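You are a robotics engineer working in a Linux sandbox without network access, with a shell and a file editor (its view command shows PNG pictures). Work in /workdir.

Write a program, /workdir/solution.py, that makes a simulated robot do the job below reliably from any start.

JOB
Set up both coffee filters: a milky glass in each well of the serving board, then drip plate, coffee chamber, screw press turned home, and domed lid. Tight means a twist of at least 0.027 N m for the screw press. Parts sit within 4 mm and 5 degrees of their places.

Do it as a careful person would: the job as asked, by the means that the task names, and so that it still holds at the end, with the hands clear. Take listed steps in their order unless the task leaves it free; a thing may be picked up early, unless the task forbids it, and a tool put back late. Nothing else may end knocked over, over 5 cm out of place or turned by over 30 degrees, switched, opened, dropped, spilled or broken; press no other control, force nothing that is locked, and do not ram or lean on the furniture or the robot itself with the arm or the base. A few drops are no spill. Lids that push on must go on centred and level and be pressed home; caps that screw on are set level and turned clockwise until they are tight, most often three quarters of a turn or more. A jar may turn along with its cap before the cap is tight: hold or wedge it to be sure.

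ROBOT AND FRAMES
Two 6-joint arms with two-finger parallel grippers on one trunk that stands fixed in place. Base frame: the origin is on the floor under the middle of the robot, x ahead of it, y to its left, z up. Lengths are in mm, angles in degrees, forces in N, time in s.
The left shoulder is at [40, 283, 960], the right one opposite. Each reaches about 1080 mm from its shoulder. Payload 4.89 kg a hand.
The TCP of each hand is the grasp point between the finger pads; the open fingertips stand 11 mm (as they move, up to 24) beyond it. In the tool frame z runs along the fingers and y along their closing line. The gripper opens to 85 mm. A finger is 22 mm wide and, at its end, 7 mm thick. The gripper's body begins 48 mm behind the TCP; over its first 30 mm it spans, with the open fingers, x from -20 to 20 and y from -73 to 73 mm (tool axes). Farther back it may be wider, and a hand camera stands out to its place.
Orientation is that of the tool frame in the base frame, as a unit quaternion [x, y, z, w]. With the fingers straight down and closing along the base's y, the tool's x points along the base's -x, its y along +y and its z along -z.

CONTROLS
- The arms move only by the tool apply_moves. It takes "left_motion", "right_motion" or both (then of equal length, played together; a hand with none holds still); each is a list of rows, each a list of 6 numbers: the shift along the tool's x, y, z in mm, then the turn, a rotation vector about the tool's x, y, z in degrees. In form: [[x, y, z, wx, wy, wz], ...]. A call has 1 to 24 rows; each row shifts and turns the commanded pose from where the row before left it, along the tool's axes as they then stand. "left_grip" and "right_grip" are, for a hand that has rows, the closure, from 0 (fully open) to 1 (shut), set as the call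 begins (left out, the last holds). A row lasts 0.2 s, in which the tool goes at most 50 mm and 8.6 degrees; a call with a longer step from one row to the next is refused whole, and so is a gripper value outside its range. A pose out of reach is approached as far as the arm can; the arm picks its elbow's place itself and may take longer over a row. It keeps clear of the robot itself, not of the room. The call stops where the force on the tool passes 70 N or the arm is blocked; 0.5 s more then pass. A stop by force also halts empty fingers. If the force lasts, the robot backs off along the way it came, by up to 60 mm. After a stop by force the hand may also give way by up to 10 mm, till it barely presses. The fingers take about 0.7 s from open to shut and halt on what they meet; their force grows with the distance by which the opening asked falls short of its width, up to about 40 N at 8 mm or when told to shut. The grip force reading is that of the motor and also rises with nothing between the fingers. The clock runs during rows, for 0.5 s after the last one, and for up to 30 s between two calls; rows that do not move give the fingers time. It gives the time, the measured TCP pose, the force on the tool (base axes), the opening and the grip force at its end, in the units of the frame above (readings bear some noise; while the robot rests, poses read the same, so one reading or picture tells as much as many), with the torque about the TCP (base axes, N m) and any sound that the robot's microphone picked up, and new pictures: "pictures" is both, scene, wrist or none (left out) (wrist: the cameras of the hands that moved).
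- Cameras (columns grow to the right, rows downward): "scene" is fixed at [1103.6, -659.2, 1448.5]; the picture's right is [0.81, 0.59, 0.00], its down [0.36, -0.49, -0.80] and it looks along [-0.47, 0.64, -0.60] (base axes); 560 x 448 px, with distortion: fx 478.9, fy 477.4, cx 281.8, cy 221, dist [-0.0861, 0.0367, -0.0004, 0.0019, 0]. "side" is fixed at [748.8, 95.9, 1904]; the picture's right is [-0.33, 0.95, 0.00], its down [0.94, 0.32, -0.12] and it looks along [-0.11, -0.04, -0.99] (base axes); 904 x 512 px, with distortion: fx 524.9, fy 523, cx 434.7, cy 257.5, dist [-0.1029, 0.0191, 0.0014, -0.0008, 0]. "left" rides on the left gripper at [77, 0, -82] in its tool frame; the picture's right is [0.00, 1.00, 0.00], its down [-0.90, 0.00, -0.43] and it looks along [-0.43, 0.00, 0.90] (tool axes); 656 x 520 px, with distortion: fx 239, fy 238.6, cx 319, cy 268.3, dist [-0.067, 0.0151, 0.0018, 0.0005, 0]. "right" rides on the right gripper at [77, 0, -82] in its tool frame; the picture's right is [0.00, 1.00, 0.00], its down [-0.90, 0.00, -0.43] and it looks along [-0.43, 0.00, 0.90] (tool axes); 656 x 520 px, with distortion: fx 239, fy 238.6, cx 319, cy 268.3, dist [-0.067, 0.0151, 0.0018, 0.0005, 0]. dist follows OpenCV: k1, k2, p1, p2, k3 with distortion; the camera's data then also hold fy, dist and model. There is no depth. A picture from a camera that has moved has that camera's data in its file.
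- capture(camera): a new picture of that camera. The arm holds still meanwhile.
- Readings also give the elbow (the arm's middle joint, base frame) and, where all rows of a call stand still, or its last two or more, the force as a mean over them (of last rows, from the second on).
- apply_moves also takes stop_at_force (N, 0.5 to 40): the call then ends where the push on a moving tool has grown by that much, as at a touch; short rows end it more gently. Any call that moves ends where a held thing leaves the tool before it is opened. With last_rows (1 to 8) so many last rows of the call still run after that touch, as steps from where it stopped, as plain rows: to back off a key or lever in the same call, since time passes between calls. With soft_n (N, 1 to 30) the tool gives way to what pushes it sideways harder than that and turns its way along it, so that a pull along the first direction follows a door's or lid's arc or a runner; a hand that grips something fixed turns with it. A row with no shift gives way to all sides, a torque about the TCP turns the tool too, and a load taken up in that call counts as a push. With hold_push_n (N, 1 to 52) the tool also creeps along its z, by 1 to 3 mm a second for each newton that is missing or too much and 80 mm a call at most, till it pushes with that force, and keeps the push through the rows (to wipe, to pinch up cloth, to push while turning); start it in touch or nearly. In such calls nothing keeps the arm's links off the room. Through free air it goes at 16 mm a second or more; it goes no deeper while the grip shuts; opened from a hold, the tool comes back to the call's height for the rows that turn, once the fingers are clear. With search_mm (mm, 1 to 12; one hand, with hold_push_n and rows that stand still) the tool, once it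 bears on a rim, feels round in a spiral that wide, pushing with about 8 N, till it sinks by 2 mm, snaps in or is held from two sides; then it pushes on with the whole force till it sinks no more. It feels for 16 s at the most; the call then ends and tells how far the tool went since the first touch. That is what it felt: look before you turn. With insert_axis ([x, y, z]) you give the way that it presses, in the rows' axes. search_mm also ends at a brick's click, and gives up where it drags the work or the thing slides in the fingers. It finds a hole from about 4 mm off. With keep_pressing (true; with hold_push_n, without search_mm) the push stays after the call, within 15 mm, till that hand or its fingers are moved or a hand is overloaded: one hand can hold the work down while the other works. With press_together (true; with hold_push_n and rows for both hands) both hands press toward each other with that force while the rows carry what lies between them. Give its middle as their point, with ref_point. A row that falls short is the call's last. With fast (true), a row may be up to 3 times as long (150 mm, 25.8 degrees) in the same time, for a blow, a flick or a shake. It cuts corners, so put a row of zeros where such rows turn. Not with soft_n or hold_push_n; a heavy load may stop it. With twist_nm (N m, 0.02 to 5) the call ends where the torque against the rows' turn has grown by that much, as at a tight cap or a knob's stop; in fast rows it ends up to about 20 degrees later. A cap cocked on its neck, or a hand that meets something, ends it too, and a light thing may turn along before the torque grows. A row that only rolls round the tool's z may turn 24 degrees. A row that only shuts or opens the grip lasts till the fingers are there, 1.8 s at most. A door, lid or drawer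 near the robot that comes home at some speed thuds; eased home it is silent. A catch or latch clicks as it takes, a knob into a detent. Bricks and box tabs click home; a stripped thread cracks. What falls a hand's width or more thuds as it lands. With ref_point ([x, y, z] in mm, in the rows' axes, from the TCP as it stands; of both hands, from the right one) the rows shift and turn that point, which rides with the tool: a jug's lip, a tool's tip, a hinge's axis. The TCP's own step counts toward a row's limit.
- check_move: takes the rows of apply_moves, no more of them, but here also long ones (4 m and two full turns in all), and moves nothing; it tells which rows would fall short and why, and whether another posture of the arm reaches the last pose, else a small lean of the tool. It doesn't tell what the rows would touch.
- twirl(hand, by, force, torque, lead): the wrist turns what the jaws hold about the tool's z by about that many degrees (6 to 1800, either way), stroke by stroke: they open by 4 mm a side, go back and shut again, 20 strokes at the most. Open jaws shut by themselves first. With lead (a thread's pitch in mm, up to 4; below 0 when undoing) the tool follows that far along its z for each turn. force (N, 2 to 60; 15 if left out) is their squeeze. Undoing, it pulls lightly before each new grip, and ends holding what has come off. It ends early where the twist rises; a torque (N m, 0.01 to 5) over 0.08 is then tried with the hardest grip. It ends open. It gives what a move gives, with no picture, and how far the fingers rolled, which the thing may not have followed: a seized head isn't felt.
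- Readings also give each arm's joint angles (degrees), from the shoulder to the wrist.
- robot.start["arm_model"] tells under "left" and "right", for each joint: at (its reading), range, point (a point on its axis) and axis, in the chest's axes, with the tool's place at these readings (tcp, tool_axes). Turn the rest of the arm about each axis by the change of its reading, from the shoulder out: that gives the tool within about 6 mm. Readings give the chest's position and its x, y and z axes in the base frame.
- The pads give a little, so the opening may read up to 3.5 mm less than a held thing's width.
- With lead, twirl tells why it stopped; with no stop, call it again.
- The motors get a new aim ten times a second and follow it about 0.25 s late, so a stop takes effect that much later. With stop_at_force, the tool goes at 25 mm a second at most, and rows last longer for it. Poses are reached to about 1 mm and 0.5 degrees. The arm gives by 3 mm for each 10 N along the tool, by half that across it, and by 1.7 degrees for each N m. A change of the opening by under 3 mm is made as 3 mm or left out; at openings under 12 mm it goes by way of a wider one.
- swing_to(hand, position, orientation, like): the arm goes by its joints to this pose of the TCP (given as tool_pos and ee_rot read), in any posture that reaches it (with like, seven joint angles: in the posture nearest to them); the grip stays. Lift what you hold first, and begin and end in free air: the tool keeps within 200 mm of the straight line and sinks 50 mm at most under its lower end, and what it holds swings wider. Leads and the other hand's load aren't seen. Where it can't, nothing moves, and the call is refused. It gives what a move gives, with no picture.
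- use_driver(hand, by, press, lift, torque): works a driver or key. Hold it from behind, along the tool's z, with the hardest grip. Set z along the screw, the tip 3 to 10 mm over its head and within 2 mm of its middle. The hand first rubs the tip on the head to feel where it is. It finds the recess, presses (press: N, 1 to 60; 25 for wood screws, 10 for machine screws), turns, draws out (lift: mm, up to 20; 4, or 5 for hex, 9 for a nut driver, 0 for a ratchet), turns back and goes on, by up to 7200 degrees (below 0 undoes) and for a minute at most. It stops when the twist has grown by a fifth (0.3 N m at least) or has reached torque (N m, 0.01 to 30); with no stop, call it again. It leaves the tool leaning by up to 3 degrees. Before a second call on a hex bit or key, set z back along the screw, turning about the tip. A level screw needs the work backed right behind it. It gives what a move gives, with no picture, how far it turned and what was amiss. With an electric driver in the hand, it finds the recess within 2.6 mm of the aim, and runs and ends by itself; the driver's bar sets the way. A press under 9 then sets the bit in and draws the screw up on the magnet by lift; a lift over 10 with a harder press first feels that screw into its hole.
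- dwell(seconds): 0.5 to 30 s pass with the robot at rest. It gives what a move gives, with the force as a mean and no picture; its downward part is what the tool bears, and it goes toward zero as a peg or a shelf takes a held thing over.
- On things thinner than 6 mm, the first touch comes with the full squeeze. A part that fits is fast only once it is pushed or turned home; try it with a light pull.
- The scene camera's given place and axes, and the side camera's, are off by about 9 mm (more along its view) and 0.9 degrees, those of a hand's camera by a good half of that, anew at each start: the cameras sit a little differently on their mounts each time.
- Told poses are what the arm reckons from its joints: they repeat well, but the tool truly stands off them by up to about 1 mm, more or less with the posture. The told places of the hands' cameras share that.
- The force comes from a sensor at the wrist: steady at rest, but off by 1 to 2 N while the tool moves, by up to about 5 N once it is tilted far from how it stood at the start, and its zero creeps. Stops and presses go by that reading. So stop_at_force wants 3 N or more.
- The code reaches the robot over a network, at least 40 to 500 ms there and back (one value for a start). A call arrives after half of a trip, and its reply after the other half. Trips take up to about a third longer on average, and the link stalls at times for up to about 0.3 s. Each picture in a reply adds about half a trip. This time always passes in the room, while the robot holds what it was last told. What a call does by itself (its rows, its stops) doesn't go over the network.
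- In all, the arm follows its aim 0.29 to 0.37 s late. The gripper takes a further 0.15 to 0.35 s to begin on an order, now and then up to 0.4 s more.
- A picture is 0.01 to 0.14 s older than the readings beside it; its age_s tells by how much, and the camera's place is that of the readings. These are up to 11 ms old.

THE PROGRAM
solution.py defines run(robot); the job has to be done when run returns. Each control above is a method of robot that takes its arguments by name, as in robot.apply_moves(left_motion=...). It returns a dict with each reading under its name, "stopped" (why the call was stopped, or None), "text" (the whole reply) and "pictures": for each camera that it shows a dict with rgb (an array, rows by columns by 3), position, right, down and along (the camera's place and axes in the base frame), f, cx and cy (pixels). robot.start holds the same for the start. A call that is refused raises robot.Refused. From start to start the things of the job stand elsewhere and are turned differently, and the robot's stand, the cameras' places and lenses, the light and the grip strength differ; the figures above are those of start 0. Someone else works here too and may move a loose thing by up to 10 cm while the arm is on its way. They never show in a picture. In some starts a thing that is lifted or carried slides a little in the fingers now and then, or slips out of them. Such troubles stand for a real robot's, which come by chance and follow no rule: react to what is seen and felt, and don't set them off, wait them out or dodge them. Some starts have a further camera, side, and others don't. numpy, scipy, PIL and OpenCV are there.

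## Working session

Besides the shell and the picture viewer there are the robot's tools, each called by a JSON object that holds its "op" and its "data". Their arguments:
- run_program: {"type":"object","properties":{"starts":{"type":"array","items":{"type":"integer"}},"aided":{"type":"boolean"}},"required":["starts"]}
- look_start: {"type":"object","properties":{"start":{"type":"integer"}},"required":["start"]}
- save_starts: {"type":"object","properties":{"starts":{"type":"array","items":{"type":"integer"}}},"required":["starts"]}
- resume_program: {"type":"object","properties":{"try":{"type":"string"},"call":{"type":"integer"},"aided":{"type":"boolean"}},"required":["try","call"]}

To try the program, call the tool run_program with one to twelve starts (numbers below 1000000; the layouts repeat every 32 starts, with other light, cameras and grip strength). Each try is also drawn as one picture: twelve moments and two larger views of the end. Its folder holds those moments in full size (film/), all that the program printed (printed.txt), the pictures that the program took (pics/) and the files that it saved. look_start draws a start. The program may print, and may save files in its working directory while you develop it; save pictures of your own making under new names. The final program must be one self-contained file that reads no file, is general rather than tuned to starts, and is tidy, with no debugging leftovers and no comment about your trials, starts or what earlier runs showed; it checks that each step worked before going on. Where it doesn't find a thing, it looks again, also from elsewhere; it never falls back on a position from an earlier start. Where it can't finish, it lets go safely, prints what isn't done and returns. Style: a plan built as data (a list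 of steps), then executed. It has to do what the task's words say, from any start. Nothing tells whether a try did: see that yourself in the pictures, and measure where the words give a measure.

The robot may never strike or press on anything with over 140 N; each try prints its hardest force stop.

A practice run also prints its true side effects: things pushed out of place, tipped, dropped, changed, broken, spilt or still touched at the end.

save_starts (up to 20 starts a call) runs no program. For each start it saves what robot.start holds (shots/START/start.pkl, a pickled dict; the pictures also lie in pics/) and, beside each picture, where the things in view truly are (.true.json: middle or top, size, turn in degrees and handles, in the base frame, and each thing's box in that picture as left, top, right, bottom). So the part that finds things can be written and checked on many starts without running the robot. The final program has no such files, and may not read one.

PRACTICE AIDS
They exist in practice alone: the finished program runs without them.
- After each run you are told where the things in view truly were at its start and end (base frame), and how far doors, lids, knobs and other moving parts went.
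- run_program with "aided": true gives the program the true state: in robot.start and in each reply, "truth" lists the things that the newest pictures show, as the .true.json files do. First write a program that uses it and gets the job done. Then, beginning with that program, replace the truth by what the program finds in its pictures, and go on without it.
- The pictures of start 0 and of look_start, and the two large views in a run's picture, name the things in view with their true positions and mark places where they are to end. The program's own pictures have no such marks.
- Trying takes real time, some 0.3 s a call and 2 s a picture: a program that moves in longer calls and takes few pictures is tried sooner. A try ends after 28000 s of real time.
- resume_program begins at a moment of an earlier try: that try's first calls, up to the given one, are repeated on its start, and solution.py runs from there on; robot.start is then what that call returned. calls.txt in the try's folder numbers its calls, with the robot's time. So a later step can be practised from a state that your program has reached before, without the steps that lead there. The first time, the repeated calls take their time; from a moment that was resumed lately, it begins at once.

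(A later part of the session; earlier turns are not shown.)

```bash
cd /workdir && cat src/d_grip.py; cat dev/trace.py; ls runs/050*
```

```text
# ---------------------------------------------------------------- choosing poses

TURNS = np.arange(-165.0, 166.0, 15.0)
HOPELESS = 1e4


@dataclass
class Grip:
    """How an arm is to take a part."""
    cost: float
    arm: Arm
    part: Part
    yaw: float
    lean: float

    def pose(self):
        return hand_at(self.part.upright_foot(), grip_offset(self.part.kind, self.lean), self.yaw, self.lean)


def pose_costs(arm, poses, lift, opening, obstacles, load=NO_LOAD):
    """What each of some poses costs in reach, also when lifted, and in room."""
    spare = np.minimum(arm.spare(poses), arm.spare(raised(poses, lift)))
    gap = arm.clearance(poses, opening, obstacles, load)
    return 0.8 * np.maximum(0, 25 - spare) + 2 * np.maximum(0, 20 - gap) + HOPELESS * ((spare < 3) | (gap < 2))


def rated_poses(arm, foot, offset, lean, *conditions):
    """The hand's poses all round a part, and what each costs."""
    poses = hand_at(foot, offset, arm.heading(foot) + TURNS, lean)
    return poses, pose_costs(arm, poses, *conditions) + 0.03 * abs(TURNS)


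def setting_poses(arm, part, stack, offset, lean):
    kind, obstacles = part.kind, arm.world.obstacles([part, *stack.values()])
    return rated_poses(arm, seat_on(stack, kind), offset, lean, kind.lip + 30, release_opening(kind), obstacles)


def release_opening(kind):
    return min(FULL_OPENING, kind.width + (10 if kind is PRESS else 20))


def hover_height(world, part):
    """How far above its grip a hand stands clear of a part and of its neighbours."""
    return max(world.top + 110 - part.foot[2], part.kind.height + 25) - part.kind.floor


def best_grip(arms, part, stack, failed_yaws=()):
    """The arm, yaw and lean that best take a part and set it on a stack."""
    kind, world, best = part.kind, arms[0].world, None
    obstacles = world.around(part)
    for lean in sorted(np.arange(-kind.max_lean, kind.max_lean + 1, 5.0), key=abs):
        if best and best.cost < abs(lean):
            break
        offset = grip_offset(kind, lean)
        for arm in arms:
            picks, pick_costs = rated_poses(arm, part.upright_foot(), offset, lean, hover_height(world, part) - 10,
                                            kind.opening, obstacles)
            pick_costs += 4 * sum(abs(wrap(picks[:, 3] - yaw)) < 25 for yaw in failed_yaws)
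            set_costs = setting_poses(arm, part, stack, offset, lean)[1]
            costs = pick_costs + np.min(set_costs + 0.03 * abs(TURNS[:, None] - TURNS), axis=1)
            cost = costs.min() + abs(lean) + 0.5 * max(0, lean - 10)
            if best is None or cost < best.cost:
                best = Grip(cost, arm, part, picks[costs.argmin(), 3], lean)
    return best


def sighting_poses(arm, place, under, kind):
    """Poses near the one that sets a load, from which the camera sees past it to its seat; the best first."""
    shifts = np.vstack([ring(radius, kind.lip + 35, 12)[0] for radius in (45, 70, 95)])
    poses = arm.within_reach(arm.overhead(place + np.pad(shifts, ((0, 0), (0, 2))), kind.width), 5)
    centres, radii = arm.balls(poses, kind.width, arm.load)
    eyes = (poses[:, :3] + tool_axes(poses) @ arm.camera_place)[:, None]
    rays = under.foot + ring(under.kind.radius, under.kind.height, 16)[0] - eyes
    rays /= np.linalg.norm(rays, axis=-1, keepdims=True)
    squares = np.sum((centres - eyes) ** 2, -1) - (radii + 3) ** 2
    grazing = np.sqrt(np.where(squares > 900, squares, np.inf))
    hidden = np.einsum("nri,nbi->nrb", rays, centres - eyes) > grazing[:, None]
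    hidden = hidden.any(-1) | (rays @ tool_axes(place) @ arm.camera_axes[:, 2] < 0.75)
    costs = 100 * hidden.mean(1) + 30 * rays[..., 2].mean(1) + 0.05 * np.linalg.norm((poses - place)[:, :3], axis=1)
    chosen = []
    for pose in poses[np.argsort(costs)]:
        if all(np.linalg.norm(pose - other) > 40 for other in chosen):
            chosen.append(pose)
    return chosen


def best_stroke(arms, stack):
    """The arm, the lean and the rising yaws between which a hand turns a press farthest in one stroke."""
    foot, choices = seat_on(stack, PRESS), []
    for arm, lean in itertools.product(arms, (0, 5, 10, 15, 20)):
        widest = 90 if lean else 165
        poses = hand_at(foot, grip_offset(PRESS, lean), arm.heading(foot) + np.arange(-widest, widest + 1, 5), lean)
        room = arm.clearance(poses, release_opening(PRESS), arm.world.obstacles(stack.values()))
        runs, count = label((arm.spare(poses) > 4) & (room > 5))
        for run in range(1, count + 1):
            yaws = poses[runs == run, 3]
            choices.append((np.ptp(yaws) - lean + 0.01 * arm.spare(poses).max(), arm, lean, yaws[0], yaws[-1]))
    merit, *stroke = max(choices, key=lambda choice: choice[0], default=[0])
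    if merit < 40:
        raise Unfinished("no hand has the reach and the room to turn it")
    return stroke


# ---------------------------------------------------------------- a part that cannot be taken as it rests

FALLEN = 12.0    # the tilt from which a part has to be stood up before it is taken
LEANS = np.arange(-55, 56, 5)
BODY_GRIPS = {  # the height of the grip, the width there, and the tilt from which the part rights itself
    GLASS: (65, 59, 10), PLATE: (9, 78, 25), CHAMBER: (38, 57, 15), PRESS: (40, 16, 20), LID: (5, 66, 35)}
TURNOVER_LIFT = 60
SHOVE = 55


@dataclass
class Turnover:
    """How an arm is to take a fallen part, and how to let it down again."""
    cost: float
    arm: Arm
    take: np.ndarray
    width: float
    pitch: float      # the part's tilt ahead of the hand, or None if it is taken by its two ends
    put: np.ndarray = None
    load: np.ndarray = None


def body_opening(width):
    return min(FULL_OPENING, width + 20)


def body_offset(width, lean):
    """The TCP of a hand at yaw 0 that holds a part by its body, seen from the place of that grip."""
    return tool_axes(np.r_[0, 0, 0, 0, lean])[:, 2] * (10 - fingertip(width))


def body_load(kind, upright_lean):
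    height, width, _ = BODY_GRIPS[kind]
    return load_balls(kind, height * UP + body_offset(width, upright_lean), upright_lean)


def body_grips(part):
    """The ways to close the fingers on a fallen part: the height on its axis, the width, the yaw and the pitch."""
    kind, (height, width, _) = part.kind, BODY_GRIPS[part.kind]
    for turn in range(0, 360, 30 if part.tilt() > 165 else 180):
        ahead = np.hypot(*part.up[:2]) * np.cos(np.radians(turn))
        yield height, width, part.bearing() + turn, np.degrees(np.arctan2(ahead, part.up[2]))
    if kind in (PRESS, LID) and 70 < part.tilt() < 120:
        yield from ((kind.height / 2, kind.height, part.bearing() + turn, None) for turn in (90, 270))


def body_takes(arm, part):
    """The turnovers, so far without a place to put it, that an arm can begin on a fallen part."""
    world, lifts = arm.world, np.arange(0.0, 9.0, 2.0)
    ground, things = np.vstack([world.board(), [*part.foot[:2], 3000, world.top]]), world.things([part])
    for (height, width, yaw, pitch), lean in itertools.product(body_grips(part), LEANS):
        pose = arm.unwound(hand_at(part.foot + height * part.up, body_offset(width, lean), yaw, lean))
        poses, opening = np.array([raised(pose, lift) for lift in lifts]), body_opening(width)
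        low = np.minimum(arm.clearance(poses, width, ground), arm.clearance(poses, opening, ground)) < 1.5
        costs = pose_costs(arm, poses, TURNOVER_LIFT, opening, things) + 3 * lifts + HOPELESS * low
        meets_palm = part.kind is GLASS and abs(lean + pitch) > 115
        if costs.min() < HOPELESS and not meets_palm:
            yield Turnover(costs.min() + 0.01 * lean ** 2, arm, poses[costs.argmin()], width, pitch)


def free_spots(world, part):
    """Roomy spots on the counter, among the places where the parts stood, not far from a part."""
    places, obstacles = np.array(world.places), world.obstacles([part])
    grid = level_grid(places.min(0)[:2], places.max(0)[:2], world.top, 15).reshape(-1, 3)
    among = grid[Delaunay(places[:, :2]).find_simplex(grid[:, :2]) >= 0]
    spots = np.vstack([places, np.r_[part.middle()[:2], world.top], among])
    room, chosen = room_around(spots, obstacles) - part.kind.radius, []
    for number in np.argsort(0.08 * np.linalg.norm(spots - part.foot, axis=1) - np.minimum(room, 45)):
        if room[number] > 8 and all(np.linalg.norm(spots[number] - other) > 45 for other in chosen):
            chosen.append(spots[number])
    return chosen[:12]


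def best_turnover(arms, part, shunned):
    """The best way to stand a fallen part on a free spot, or to lay it there for another go; None if there is none."""
    kind, world, (height, width, rights_itself) = part.kind, arms[0].world, BODY_GRIPS[part.kind]
    spots, obstacles, body = free_spots(world, part), world.obstacles([part]), body_points(kind) - height * UP

    @functools.cache
    def puts(arm, lean, pitch, width):
        above = max(21, -np.min(body @ [-np.sin(np.radians(pitch)), 0, np.cos(np.radians(pitch))]))
        rated = [rated_poses(arm, spot + above * UP, body_offset(width, lean), lean, TURNOVER_LIFT,
                             body_opening(width), obstacles, body_load(kind, lean + pitch)) for spot in spots]
        return tuple(np.concatenate(column) for column in zip(*rated))

    def endings(way):
        """The lean and the pitch at which the part may be let down, and what that costs."""
        if way.pitch is None:
            yield way.take[4], 90, 600
            return
        for lean in LEANS:
            pitch = 5 * round(wrap(way.take[4] + way.pitch - lean) / 5)
            if abs(pitch) <= rights_itself:
                yield lean, 0, 0.01 * lean ** 2 + 15 * abs(pitch) / rights_itself
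            elif (lean == way.take[4] and abs(pitch) <= 120) or (abs(way.pitch) > 120 and 70 <= abs(pitch) <= 95):
                yield lean, pitch, 300 + abs(pitch) + puts(way.arm, -pitch / 2, pitch, width)[1]

    ways = []
    for way in (way for arm in arms if spots for way in body_takes(arm, part)):
        way.cost += 150 * sum(np.linalg.norm(way.take - other) < 12 for other in shunned)
        for lean, pitch, extra in endings(way):
            poses, costs = puts(way.arm, lean, pitch, way.width)
            costs = way.cost + costs + extra + 0.05 * np.linalg.norm(poses - way.take, axis=1)
            ways.append(replace(way, cost=costs.min(), put=poses[costs.argmin()], load=body_load(kind, lean + pitch)))
    return min((way for way in ways if way.cost < HOPELESS), key=lambda way: way.cost, default=None)


def shove_beginnings(part, body, way, top):
    """Where shut fingers may begin to shove a part: their place, their gap to it, and what of it to keep clear of."""
    behind = part.middle() - (np.max((part.middle()[:2] - body[:, :2]) @ way[:2]) + part.kind.radius) * way
    for gap, height in itertools.product((12, 30), (6, BOARD_HEIGHT + 5)):
        if top + height < part.bounds()[3] - 8:
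            yield np.r_[(behind - gap * way)[:2], top + height], gap, body
    if part.kind is PLATE and part.tilt() < FALLEN:
        yield part.foot + 11 * way + (CHAMBER.rise + 4) * UP, 10, body[:0]    # hooked within its rim


def cost_from(arms, part, stack, foot):
    """What it would cost to carry an upright part to a stack if it stood elsewhere."""
    here, part.foot = part.foot, foot
    cost = min(best_grip(arms, part, stack).cost, 300) + 0.5 * np.linalg.norm(foot - stack[WELL].foot)
    part.foot = here
    return cost


def best_shove(arms, part, stack, shunned):
    """The arm, and the poses between which its shut fingers shove a part to where it is easier to take."""
    kind, world, shoves = part.kind, arms[0].world, []
    centres = part.middle() + np.array([[-0.3], [0], [0.3]]) * kind.height * part.up
    body = np.array([[x, y, kind.radius, part.bounds()[3]] for x, y, _ in centres])
    obstacles, fallen = world.obstacles([part]), part.tilt() > FALLEN
    for way in ring(1, 0, 16)[0]:
        rooms = [room_around(centres + far * way, obstacles).min() - kind.radius for far in np.linspace(0, SHOVE, 6)]
        if min(rooms) < min(rooms[0], 5) - 2 or (rooms[0] < -10 and not fallen):
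            continue
        afterwards = -5 * min(rooms[-1], 50) if fallen else cost_from(arms, part, stack, part.foot + SHOVE * way)
        for tip, gap, shape in shove_beginnings(part, body, way, world.top):
            extra = tip[2] - world.top + 150 * sum(np.linalg.norm(other[:2] - tip[:2]) < 12 for other in shunned)
            for arm, lean in itertools.product(arms, (0, -25, 25, -38, 38, -48, 48)):
                offset = abs(lean) / 6 * UP - fingertip(0) * tool_axes(np.r_[0, 0, 0, 0, lean])[:, 2]
                starts, costs = rated_poses(arm, tip, offset, lean, TURNOVER_LIFT, 0, np.vstack([obstacles, shape]))
                ends = starts + np.r_[(gap + SHOVE) * way, 0, 0]
                costs += sum(pose_costs(arm, poses, 0, 0, obstacles) for poses in ((starts + ends) / 2, ends))
                costs += pose_costs(arm, raised(ends, TURNOVER_LIFT), 0, FULL_OPENING, obstacles)
                best = costs.argmin()
                shoves.append((costs[best] + abs(lean) + extra + afterwards, arm, starts[best], ends[best]))
    cost, *shove = min(shoves, key=lambda shove: shove[0], default=[HOPELESS])
    if cost > HOPELESS / 2:
        raise Unfinished(f"no hand has the reach and the room to get at the {kind.name}")
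    return shove


# ---------------------------------------------------------------- a part in the fingers

STILL_SEATED = 0.62


class Hold:
    """A part between the fingers. Its seat there is its foot and its axis, as two rows in the tool frame."""

    def __init__(self, grip, view):
        self.arm, self.part, self.kind = grip.arm, grip.part, grip.part.kind
        self.pads = np.array([0, 0, fingertip(self.kind.width) - self.kind.bite])
        place, axes = view.hand
        seat = np.array([self.part.foot - place, self.part.up]) @ axes * [1, 0, 1]
        self.bias = 0
        if np.allclose(self.part.up, UP):
            foot, _, support = fit_part([view], CONTOURS[self.kind], self.part.foot, reaches=(5, 3, 2, 1.5, 1.5))
            if support > LEAST_SUPPORT and abs(axes[:, 1] @ (foot - place)) < 1.5:
                seat[0] = (foot - place) @ axes
            self.bias = self.measure(view, seat, 1.0)[0] - seat
        else:
            seat = self.measure(view, seat, 2.0)[0]
        self.sit(seat)
        self.first_support = max(0.5, self.measure(view, seat, 0.1)[1])

    def sit(self, seat):
        self.seat = seat
        self.arm.load = load_balls(self.kind, self.offset, self.lean)

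    @property
    def lean(self):
        """The hand's lean that has the part upright."""
        return np.degrees(np.arctan2(-self.seat[1, 0], -self.seat[1, 2]))

    @property
    def offset(self):
        return -tool_axes(np.r_[0, 0, 0, 0, self.lean]) @ self.seat[0]

    def foot(self):
        place, axes = self.arm.aim
        return place + axes @ self.seat[0]

    def measure(self, view, seat, play):
        """The seat that a view shows within some play of a guess, and how well it shows there."""
        place, axes = view.hand
        foot, up = (seat + self.bias) @ axes.T
        turn = lambda axis, lever: np.r_[np.cross(np.radians(axis), lever), axis]
        freedoms = play * np.array([np.r_[axes[:, 0], 0, 0, 0], np.r_[axes[:, 2], 0, 0, 0],
                                    turn(0.4 * axes[:, 1], foot - axes @ self.pads),
                                    turn(0.4 * np.cross(axes[:, 1], up), -self.kind.hold * up)])
        foot, frame, support = fit_part([view], CONTOURS[self.kind], place + foot, axes_along(up), freedoms,
                                        (4, 3, 2, 1.5) if play > 1 else (2, 1.5))
        return np.array([foot - place, frame[:, 2]]) @ axes - self.bias, support

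    def slid_seats(self):
        """Seats that the part may have slid or swung to between the pads."""
        downs = np.arange(-10.5, self.kind.height - self.kind.hold + self.kind.bite - 2, 3.5)
        pivot = np.array([self.pads, np.zeros(3)])
        for swing, aside, down in itertools.product((0, -8, 8, -16, 16), (0, -3, 3), downs):
            seat = pivot + Rotation.from_euler("y", swing, degrees=True).apply(self.seat - pivot)
            seat[0] += [aside, 0, 0] - down * self.seat[1]
            yield seat

    def gripped(self):
        return abs(self.arm.read("grip_width") - self.kind.width) < 5

    def make_sure(self):
        if not self.gripped():
            raise Mishap(f"the {self.kind.name} has left the fingers")

    def support(self, view):
        """How well a view shows the part where it sat before, as a share of how well it showed when it was taken."""
        self.make_sure()
        return self.measure(view, self.seat, 0.1)[1] / self.first_support

    def follow(self, view):
        """Follows the part where it has slid. Tells whether it shows in the fingers."""
        def clearest(seats):
            fits = [self.measure(view, seat, 2.0) for seat in seats]
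            return sorted(fits, key=lambda fit: np.linalg.norm(fit[0] - self.seat, axis=1) @ [0.005, 1.7] - fit[1])

        before = self.support(view)
        if before < 0.75:
            seat, support = clearest(seat for seat, _ in clearest(self.slid_seats())[:12])[0]
            if support / self.first_support > max(before + 0.3, 0.8):
                self.sit(seat)
                return True
        return before > STILL_SEATED


# ---------------------------------------------------------------- a press in its chamber

RISING_TWIST, TIGHT_TWIST = 0.06, 0.036    # N m; the job asks for 0.027
MOST_TURNING = 9 * 360


class Knob:
    """A hand that works the knob of a press. Its push keeps the chamber from turning along."""

    def __init__(self, arms, stack):
        self.arm, self.lean, self.low, self.high = best_stroke(arms, stack)
        self.chamber, self.middle = stack[CHAMBER], (self.low + self.high) / 2
        self.yaw, self.depth, self.turned = self.middle, 6.0, 0.0

    def off_centre(self):
        return self.chamber.foot - self.arm.well_below(self.chamber.foot)

    def pose(self, yaw, height):
        """The hand's pose at a height above the knob, drawn a little toward the axis of the well."""
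        aside = self.off_centre()
        axis = self.chamber.foot - aside * min(1, 2 / (np.linalg.norm(aside) + 1e-6))
        return hand_at(axis + (PRESS.rise - 1.5 + height) * UP, grip_offset(PRESS, self.lean), yaw, self.lean)

    def approach(self):
        self.arm.grip(PRESS.width + 10)
        path = self.arm.within_reach([self.pose(self.middle, height) for height in (28, 20, 12, 6, 0)])
        if self.arm.glide(path, 5, stop_at_force=6):
            raise Unfinished("the fingers do not get round the knob")

    def roll(self, end, height=0.0, **options):
        count = int(np.ceil(abs(end - self.yaw) / (8 if self.lean else 23))) + 1
        stopped = self.arm.follow([self.pose(yaw, height) for yaw in np.linspace(self.yaw, end, count)], **options)
        self.yaw = np.clip(self.arm.pose[3], self.low, self.high) if stopped else end
        return stopped

    def pinch(self, yaw):
        self.roll(yaw)
        if abs(self.arm.grip(0) - PRESS.width) > 4:
            raise Unfinished("the fingers miss the knob")

    def bear_down(self, push):
        unloaded = self.arm.read("contact_force")[2]
        for _ in range(3):
            self.arm.glide([self.pose(self.yaw, -self.depth)], 4)
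            force = self.arm.read("contact_force")[2] - unloaded
            if abs(force - push) < 1.2:
                break
            self.depth = np.clip(self.depth + 0.5 * (push - force), 2, 0.8 * push)

    def let_go(self):
        self.arm.glide([self.pose(self.yaw, 0)], 5)
        self.arm.grip(PRESS.width + 9)

    def twist(self):
        """The twist that the last move ended with. It fades while the hand rests, which gives its zero."""
        ended_with, zeros = self.arm.read("ft_torque")[2], []
        for _ in range(3):
            self.arm.call([[0.0] * 6])
            zeros.append(self.arm.read("ft_torque")[2])
        return ended_with - np.mean(zeros)

    def stroke(self, start, push):
        """One long turn clockwise. Tells whether the twist rose."""
        self.pinch(start)
        self.bear_down(push)
        rose = self.roll(self.low, -self.depth, twist_nm=RISING_TWIST) or self.twist() > TIGHT_TWIST
        self.turned += start - self.yaw
        self.let_go()
        return bool(rose)

    def tighten(self, push):
        """A short turn that no stop ends, as a stop lets the hand spring back. Tells whether the twist lasts."""
        self.pinch(self.high)
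        self.bear_down(push)
        twists = []
        for share in (0.7, 0.8, 0.9, 1.0):
            self.roll(self.high - share * min(70, self.high - self.low), -self.depth)
            twists.append(self.twist())
        self.let_go()
        return np.median(twists) > TIGHT_TWIST

    def turn_until_tight(self, push):
        span = self.high - self.low
        starts = itertools.cycle((self.high, self.high - min(80, span / 3)))
        strokes = itertools.islice(starts, int(MOST_TURNING / span * 1.3) + 1)
        return any(self.stroke(start, push) and self.tighten(push) for start in strokes)

    def centre(self):
        """Two pinches across each other draw the filter back over its well."""
        for yaw in (min(self.high, self.middle + 90), self.middle):
            self.pinch(yaw)
            self.arm.grip(PRESS.width + 9)


# ======== development tracing
import pickle, sys, time as _time, traceback
class Rec:
    def __init__(s,robot):
        s.r=robot; s.start=robot.start; s.Refused=robot.Refused; s.log=[]; s.n=0; s.truth=robot.start.get('truth') or []; s.last=robot.start; s.lines=[]; s.step=''
        s.log.append(dict(n=0,name='start',tag='',reply={k:v for k,v in robot.start.items() if k!='pictures'},pics=list(robot.start['pictures'])))
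    def say(s,*a,loud=False):
        l='%3d %5.0fs '%(s.n,s.last.get('t',0))+' '.join(str(np.round(x,1)) if isinstance(x,np.ndarray) else '%.2f'%x if isinstance(x,float) else str(x) for x in a); s.lines.append(l)
        if loud: print(l[:200])
    def __getattr__(s,name):
        def f(**k):
            fr=sys._getframe(); names=[]
            while fr: names.append(fr.f_code.co_name); fr=fr.f_back
            tag='/'.join(n for n in names[::-1] if n in vars(Job) or n in vars(Knob) or n in('look_from','look_at','grip'))
            try: r=getattr(s.r,name)(**k)
            except s.Refused as e: s.say('REFUSED',tag,e,k,loud=True); raise
            s.n+=1
            if 't' in r: s.last=r
            if r.get('pictures'): s.truth=r.get('truth') or []
            s.log.append(dict(n=s.n,name=name,tag=tag,step=s.step,args=k,reply={a:b for a,b in r.items() if a!='pictures'},pics=list(r.get('pictures') or {})))
            extra=[l for l in r['text'].split('\n') if not l.startswith(('t:','left','right','chest','taken','stopped in row'))]
            st=r.get('stopped'); usual=st and ('as much as was asked' in st or 'amount asked' in st)
            if extra or (st and not (usual and ('lower' in tag or 'turn_until' in tag or 'put_aside' in tag))): s.say('!!',tag,st,extra,loud=True)
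            if 'turn_until' in tag and 'twist_nm' in k:
                sd='left' if 'left_motion' in k else 'right'; s.say('    stroke',r[sd+'_tool_pos'],r[sd+'_contact_force'],r[sd+'_joint angles'][6],bool(st))
            return r
        return f
    def near(s,name,foot,h):
        T=[t for t in s.truth if t['name']==name]
        if not T: return None,None
        t=min(T,key=lambda t:np.linalg.norm(np.array(t['centre'])-foot-[0,0,h/2])); return np.array(t['centre'])-[0,0,h/2],t['tilt']
R=None
def _wrap(owner,name,after):
    f=getattr(owner,name) if owner else globals()[name]
    def g(*a,**k):
        r=f(*a,**k); after(r,*a,**k); return r
    if owner: setattr(owner,name,g)
    else: globals()[name]=g
def _cmp(kind,foot):
    t,tilt=R.near(kind.name,foot,kind.height); return ('',) if t is None else ('err',foot-t,'tilt',tilt)
_wrap(None,'fit_board',lambda r,v,b,e=None:R.say('board',r[0],r[1],'' if e is None else np.array(e)))
_wrap(None,'find_again',lambda r,v,k,f,reach=0:R.say('   again',k.name,None,f,*_cmp(k,f),loud=True) if r is None else R.say('   again',k.name,r,'moved',(r-f)[:2],*_cmp(k,r)))
_wrap(None,'find_askew',lambda r,v,p:R.say('   askew',p.kind.name,*((r[0],r[1]*57.3,*_cmp(p.kind,r[0])) if r else (None,)),loud=True))
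_wrap(None,'find_press',lambda r,v,c:R.say('   press height',*((None,) if r is None else (float(r[2]-c[2]),*_cmp(PRESS,r))),loud=r is None))
_wrap(None,'best_stroke',lambda r,*a:R.say('   stroke',r[0].side,*r[1:]))
_wrap(Job,'take_stock',lambda r,j:[R.say('   part',p.kind.name,p.foot) for p in j.world.loose]+[R.say('   clutter',c) for c in j.world.clutter])
_wrap(Job,'reach_for',lambda r,j,g,wary:R.say('  reach',r,g.arm.side,'cost',float(g.cost),g.pose(),loud=not r))
_wrap(Job,'search',lambda r,j,p:R.say('  searched',p.kind.name,p.middle(),float(p.tilt()),*_cmp(p.kind,p.middle()-p.kind.height/2*UP),loud=True))
_wrap(None,'fit_any_way',lambda r,v,p:len(v)==2 and R.say('  confirm',p.kind.name,float(r[1]),r[0].middle(),float(r[0].tilt()),loud=r[1]<0.6))
_wrap(None,'best_turnover',lambda r,a,p,s:R.say('  turnover',*((r.arm.side,float(r.cost),r.take,r.put) if r else (None,)),loud=True))
_wrap(None,'best_shove',lambda r,a,p,st,s:R.say('  shove',r[0].side,r[1],r[2],loud=True))
_wrap(Job,'lower',lambda r,j,seat,yaw,wary:R.say('  lowered',r,j.hold.foot()-seat,'seat',seat,'yaw',float(yaw),loud=not r))
_wrap(Job,'sits_well',lambda r,j,st,p,v,l:R.say('  sits',p.kind.name,r,'off',(p.foot-st[GOES_ON[p.kind]].foot)[:2],'tilt',float(np.degrees(np.arccos(fit_part([v],CONTOURS[p.kind],p.foot,freedoms=NEARLY_LEVEL)[1][2,2]))),'true',*R.near(p.kind.name,p.foot,p.kind.height),loud=not r))
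_notice=Job.notice
def _n(j,views,middle,reach):
    old={p:p.foot for p in j.world.loose}; seen=_notice(j,views,middle,reach)
    for p in seen:
        if np.linalg.norm(p.foot-old[p])>4: R.say('  MOVED',p.kind.name,old[p],p.foot,*_cmp(p.kind,p.foot),loud=True)
    return seen
Job.notice=_n
def _true_seat(h,view):
    place,axes=view.hand; t,tilt=R.near(h.kind.name,place+axes@h.seat[0],h.kind.height)
    return ('',) if t is None else ('true',axes.T@(t-place)-h.first_seat[0],tilt)
def _h0(r,h,g,v):
    h.first_seat=h.seat; ts=_true_seat(h,v); h.true0=ts[1] if len(ts)>1 else np.zeros(3); R.say('   hold',h.seat[0],float(h.lean),'bias',(h.bias+np.zeros((2,3)))[0],float(h.first_support),*ts)
_wrap(Hold,'__init__',_h0)
def _sup(r,h,v):
    ts=_true_seat(h,v)
    if len(ts)>1: ts=('true',ts[1]-h.true0,ts[2])
    R.say('   support',h.kind.name,float(r),*ts,loud=r<0.7 or (len(ts)>1 and (np.linalg.norm(ts[1])>2.8 or ts[2]>2)))
_wrap(Hold,'support',_sup)
_follow=Hold.follow
def _f(h,v):
    old=h.seat; ok=_follow(h,v)
    if h.seat is not old or not ok: R.say('   SLID',ok,(h.seat-h.first_seat)[0],(h.seat-h.first_seat)[1]*57.3,float(h.measure(v,h.seat,0.1)[1]/h.first_support),loud=True)
    return ok
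Hold.follow=_f
_wrap(Knob,'twist',lambda r,k:R.say('    twist %.3f'%r,'push',k.arm.read('contact_force')[2],'yaw',float(k.yaw),'z',k.arm.read('tool_pos')[2]))
_wrap(Knob,'tighten',lambda r,k,p:R.say('   tighten',r,'turned',int(k.turned),[l.split()[3] for l in R.lines[-7:] if 'twist' in l],loud=True))
_make_plan=make_plan
def make_plan():
    def traced(s):
        def act(job,*a):
            R.step=s.title; R.say('==',s.title); t=_time.process_time(); s.action(job,*a); R.say('   cpu',_time.process_time()-t)
        return Step(s.title,act,s.arguments)
    return [traced(s) for s in _make_plan()]
_run=run
def run(robot):
    global R
    R=Rec(robot); np.set_printoptions(suppress=True,linewidth=200)
    try: _run(R)
    except Exception: R.say(traceback.format_exc()); raise
    finally:
        import resource; R.say('max rss MB',resource.getrusage(0).ru_maxrss//1024,'cpu',_time.process_time())
        pickle.dump(R.log,open('log.pkl','wb')); open('trace.txt','w').write('\n'.join(R.lines)+'\n')
def _dump(j,*a):
    w=j.world; P=lambda p:(p.kind.name,p.foot,p.up)
    pickle.dump(dict(top=w.top,loose=[P(p) for p in w.loose],stacks=[[P(p) for p in s.values()] for s in w.stacks],clutter=w.clutter,places=w.places),open('world_%d.pkl'%R.n,'wb'))
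_ch=Job.clear_hands
def _c(j): _dump(j); _ch(j)
Job.clear_hands=_c
_wrap(Job,'take_stock',lambda r,j:_dump(j))
runs/050_start117:
calls.txt
film
film.png
log.pkl
pics
printed.txt
solution.py
trace.txt
world_29.pkl
world_358.pkl

runs/050_start49:
calls.txt
film
film.png
log.pkl
pics
printed.txt
solution.py
trace.txt
world_19.pkl
world_93.pkl

runs/050_start52:
calls.txt
film
film.png
log.pkl
pics
printed.txt
solution.py
trace.txt
world_19.pkl
world_351.pkl

runs/050_start85:
calls.txt
film
film.png
log.pkl
pics
printed.txt
solution.py
trace.txt
world_19.pkl
world_354.pkl
```

```bash
cd /workdir && cat runs/050_start49/trace.txt | head -120; sed -n 320,362p src/a_core.py
```

```text
  0     0s == find the serving board
  2     6s board [ 696.2 -153.1  789.6    0. ] 0.91 
  2     6s    cpu 0.91
  2     6s == calibrate the hand cameras
 13    44s board [ 690.4 -155.1  799.7    0. ] 0.88 [ -0.1   1.7 -11.1  -0.   -0.1  -0.1]
 19    70s board [ 690.  -154.9  801.1    0.1] 0.96 [ 5.9 -2.6  2.4 -0.7 -0.5 -0.1]
 19    70s    cpu 2.19
 19    70s == find the parts
 19    70s    part milky glass [ 867.4 -164.9  800.4]
 19    70s    part milky glass [ 499.6 -153.3  800.4]
 19    70s    part drip plate [ 360.5 -173.4  800.4]
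 19    70s    part drip plate [1056.4 -196.   800.4]
 19    70s    part coffee chamber [373.8 -39.3 800.4]
 19    70s    part coffee chamber [1013.4  -26.1  800.4]
 19    70s    part screw press [609.9  -7.7 800.4]
 19    70s    part screw press [719.3 -42.  800.4]
 19    70s    part domed lid [828.3  -7.2 800.4]
 19    70s    part domed lid [510.2 -20.8 800.4]
 19    70s    clutter [ 810.  -340.2   80.   830.4]
 19    70s    clutter [1203.  -310.2   41.   825.4]
 19    70s    clutter [ 621.  -352.2   71.   855.4]
 19    70s    clutter [ 966.  -301.2   35.   895.4]
 19    70s    clutter [ 441.  -349.2   86.   870.4]
 19    70s    clutter [1110.  -292.2   38.   890.4]
 19    70s    cpu 22.80
 19    70s == set the milky glass of filter 1
 20    98s    again milky glass [ 499.7 -153.1  800.4] moved [0.1 0.2] err [ 0.7 -0.1  0.9] tilt 0
 21   100s    again milky glass [ 499.7 -153.4  800.4] moved [-0.  -0.3] err [ 0.7 -0.4  0.9] tilt 0
 22   103s    again milky glass [ 499.8 -153.4  800.4] moved [ 0.2 -0. ] err [ 0.8 -0.4  0.9] tilt 0
 22   103s   reach True left cost 0.00 [ 499.7 -153.4  877.2  -41.8    0. ]
 23   106s    hold [ 0.1  0.1 77. ] 0.19 bias [-0.1  0.1  0.3] 0.82 true [ 0.8 -0.1 -0.1] 0
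 24   109s    support milky glass 1.00 true [-0.3  0.1  0.4] 0
 24   109s    again well [ 632.1 -154.9  800.4] moved [-0.1  0.1] 
 25   112s    support milky glass 0.95 true [-1.   0.1  0.2] 0
 27   115s   lowered True [ 0.1 -0.2  0.1] seat [ 632.1 -154.9  808.4] yaw -35.63
 30   120s    again milky glass [ 631.8 -154.7  808.4] moved [-0.4  0.4] err [-0.2  0.3  0.9] tilt 0
 30   120s   sits milky glass True off [-0.3  0.2] tilt 0.18 true [ 632.  -155.   807.5] 0
 30   120s    cpu 1.03
 30   120s == set the milky glass of filter 2
 32   128s    again milky glass [ 867.1 -165.1  800.4] moved [-0.3 -0.2] err [ 0.1 -0.1  0.9] tilt 0
 33   130s    again milky glass [ 867.4 -165.2  800.4] moved [ 0.3 -0. ] err [ 0.4 -0.2  0.9] tilt 0
 34   133s    again milky glass [ 867.4 -165.   800.4] moved [0.  0.1] err [ 0.4 -0.   0.9] tilt 0
 34   133s   reach True right cost 0.00 [ 867.4 -165.2  877.2    8.4    0. ]
 35   136s    hold [-0.4  0.5 76.6] 0.03 bias [ 0.2 -0.1 -0.1] 0.66 true [ 0.5  0.4 -0.1] 0
 36   138s    support milky glass 1.06 true [0.1 0.5 0.6] 1
 36   138s    again well [ 748.5 -155.3  800.4] moved [ 0.3 -0.3] 
 37   140s    support milky glass 1.17 true [-0.1  0.1  0.9] 0
 39   144s   lowered True [ 0.2 -0.3  0.1] seat [ 748.5 -155.3  808.4] yaw 10.57
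 42   149s    again milky glass [ 748.3 -155.3  808.4] moved [-0.4  0.3] err [ 0.3 -0.3  0.9] tilt 0
 42   149s   sits milky glass True off [-0.2 -0. ] tilt 0.05 true [ 748.  -155.   807.5] 0
 42   149s    cpu 1.07
 42   149s == set the drip plate of filter 1
 44   156s   MOVED screw press [609.9  -7.7 800.4] [498.5 -25.7 800.4] err [-111.5  -18.7    0.9] tilt 0
 44   156s    again drip plate [ 360.1 -173.2  800.4] moved [-0.5  0.2] err [ 0.1 -0.2  0.9] tilt 0
 45   159s    again drip plate [ 360.  -173.1  800.4] moved [-0.1  0.1] err [-0.  -0.1  0.9] tilt 0
 46   162s    again drip plate [ 360.4 -173.1  800.4] moved [ 0.4 -0. ] err [ 0.4 -0.1  0.9] tilt 0
 46   162s   reach True left cost 0.00 [ 360.  -173.1  819.2  -51.5    0. ]
 47   164s    hold [-0.4  0.4 19.3] -0.31 bias [ 0.2 -0.  -0.2] 0.81 true [ 0.3 -0.7 -0.1] 0
 48   169s    support drip plate 1.02 true [-0.1  1.1  0.5] 1
 48   169s    again milky glass [ 632.  -155.   808.4] moved [ 0.2 -0.3] err [0.  0.  0.9] tilt 0
 49   171s    support drip plate 1.02 true [-0.4  0.6  0.3] 0
 51   174s   lowered True [ 0.3 -0.3 -0.2] seat [ 632.  -155.   887.4] yaw -50.63
 54   178s    again drip plate [ 632.  -154.9  887.4] moved [-0.3  0.4] err [0.  0.1 0.9] tilt 0
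 54   178s   sits drip plate True off [0.  0.1] tilt 0.50 true [ 632.  -155.   886.5] 0
 54   178s    cpu 1.53
 54   178s == set the drip plate of filter 2
 57   190s    again drip plate [1057.3 -196.2  800.4] moved [ 0.9 -0.3] err [ 0.3 -0.2  0.9] tilt 0
 58   193s    again drip plate [1056.8 -196.2  800.4] moved [-0.5  0.1] err [-0.2 -0.2  0.9] tilt 0
 59   196s    again drip plate [1056.7 -196.4  800.4] moved [-0.1 -0.2] err [-0.3 -0.4  0.9] tilt 0
 59   196s   reach True right cost 57.18 [1055.6 -196.   822.5  170.1  -40. ]
 60   198s    hold [-13.7  -0.1  18. ] -40.15 bias [-0.3  0.   0.7] 0.71 true [ 0.2 -0.3  0.1] 0
 61   203s    support drip plate 0.98 true [-0.9  0.7  0.8] 0
 61   203s    again milky glass [ 748.5 -154.9  808.4] moved [0.2 0.5] err [0.5 0.1 0.9] tilt 0
 62   205s    support drip plate 0.98 true [-0.5 -0.3  0.6] 0
 64   208s   lowered True [-0.6 -0.7  0.2] seat [ 748.5 -154.9  887.4] yaw 160.60
 67   213s    again drip plate [ 748.5 -155.6  887.4] moved [ 0.5 -0. ] err [ 0.5 -0.6  0.9] tilt 0
 67   213s   sits drip plate True off [-0.1 -0.7] tilt 0.31 true [ 748.  -155.   886.5] 0
 67   213s    cpu 1.40
 67   213s == set the coffee chamber of filter 1
 70   224s    again coffee chamber [373.3 -38.7 800.4] moved [-0.5  0.6] err [0.3 0.3 0.4] tilt 0
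 71   226s    again coffee chamber [373.1 -38.6 800.4] moved [-0.1  0.1] err [0.1 0.4 0.4] tilt 0
 72   229s    again coffee chamber [373.4 -38.7 800.4] moved [ 0.3 -0.1] err [0.4 0.3 0.4] tilt 0
 72   229s   reach True left cost 0.00 [373.1 -38.6 855.3 -41.7   0. ]
 73   232s    hold [-0.4  0.5 55.5] -0.08 bias [ 0.1  0.1 -0.2] 1.00 true [-0.1  0.2  0.4] 0
 74   237s    support coffee chamber 0.85 true [-0.3 -0.8  0.6] 1
 74   237s    again drip plate [ 631.9 -154.8  887.4] moved [-0.1  0. ] err [-0.1  0.2  0.9] tilt 0
 75   239s    support coffee chamber 0.81 true [-0.5  0.4  0.4] 0
 77   243s   lowered True [-0.  -0.3  0.6] seat [ 631.9 -154.8  895.4] yaw -35.63
 80   247s    again coffee chamber [ 631.8 -155.1  895.4] moved [-0.  0.] err [-0.2 -0.1  0.4] tilt 0
 80   247s   sits coffee chamber True off [-0.1 -0.3] tilt 0.06 true [ 632. -155.  895.] 0
 80   247s    cpu 1.22
 80   247s == set the coffee chamber of filter 2
 83   258s    again coffee chamber [1014.3  -25.7  800.4] moved [0.9 0.4] err [ 0.3 -0.7  0.4] tilt 0
 84   260s    again coffee chamber [1014.3  -25.9  800.4] moved [ 0.  -0.2] err [ 0.3 -0.9  0.4] tilt 0
 85   264s    again coffee chamber [1014.2  -26.   800.4] moved [-0.1 -0.1] err [ 0.2 -1.   0.4] tilt 0
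 85   264s   reach True right cost 49.90 [1011.1  -27.8  853.9 -150.   -40. ]
 86   266s    hold [-31.6   0.2  43.7] -40.36 bias [-0.3  0.   0.4] 1.00 true [-0.1 -1.1  0.5] 0
 87   271s    support coffee chamber 1.00 true [0.3 0.4 0.3] 0
 87   271s    again drip plate [ 748.4 -155.5  887.4] moved [-0.1  0.1] err [ 0.4 -0.5  0.9] tilt 0
 88   274s    support coffee chamber 1.00 true [-0.1  0.3  0. ] 0
 90   277s   lowered True [ 0.7 -0.2  0.1] seat [ 748.4 -155.5  895.4] yaw -154.45
 93   282s    again coffee chamber [ 749.  -155.2  895.4] moved [-0.1  0.5] err [-0.  -0.2  0.4] tilt 0
 93   282s   sits coffee chamber True off [0.6 0.3] tilt 0.04 true [ 749. -155.  895.] 0
 93   282s    cpu 1.21
 93   282s == set the screw press of filter 1
 94   288s max rss MB 405 cpu 34.27
        if len(self.load):
            poses[:, 2] = np.minimum(poses[:, 2], start[2])
        poses = self.overhead(poses, opening)
        heights = maximum_filter(poses[:, 2], 3)
        poses[:, 2] = np.minimum(np.maximum.accumulate(heights), np.maximum.accumulate(heights[::-1])[::-1])
        return self.within_reach(np.vstack([np.linspace(start, poses[0], 5), poses, np.linspace(poses[-1], goal, 5)]))

    def call(self, rows, opening=None, look=False, **options):
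        """Plays rows; returns why the call was stopped, or None."""
        if opening is not None:
            options[f"{self.side}_grip"] = float(np.clip(1 - opening / FULL_OPENING, 0, 1))
        if look:
            options["pictures"] = "wrist"
        self.reply = self.robot.apply_moves(**{f"{self.side}_motion": rows}, **options)
        return self.reply["stopped"]

    def follow(self, poses, look=False, **options):
        """Moves through poses, one row each; returns why the move was stopped, or None."""
        frames = [(pose[:3].copy(), tool_axes(pose)) for pose in poses]
        frames += frames[-1:] * (2 if look else 0)
        while frames:
            batch, frames, rows = frames[:24], frames[24:], []
            for place, axes in batch:
                turn = Rotation.from_matrix(self.aim[1].T @ axes).as_rotvec(degrees=True)
                rows.append(np.r_[self.aim[1].T @ (place - self.aim[0]), turn].tolist())
                self.aim = place, axes
            stopped = self.call(rows, look=look and not frames, **options)
            astray = np.linalg.norm(self.told_frame()[0] - self.aim[0]) > 8
            if stopped or (astray and abs(self.read("contact_force")[2]) < 4):
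                self.take_reading()
            if stopped:
                return stopped
        return None

    def glide(self, path, pace=40.0, **options):
        """Moves along a path at up to pace mm a row, slower at its ends and corners."""
        path = np.vstack([self.pose, path])
        steps = np.diff(path, axis=0)
        rows = np.maximum(np.linalg.norm(steps[:, :3], axis=1) / pace, np.linalg.norm(steps[:, 3:], axis=1) / 7.5)
        if pace > 15:
            rows = np.maximum(rows, abs(steps[:, 2]) / 25)
        clock = np.r_[0, np.cumsum(rows + 1e-9)]
        ticks = np.linspace(0, clock[-1], int(np.ceil(clock[-1] + 1e-6)) + 1)
```

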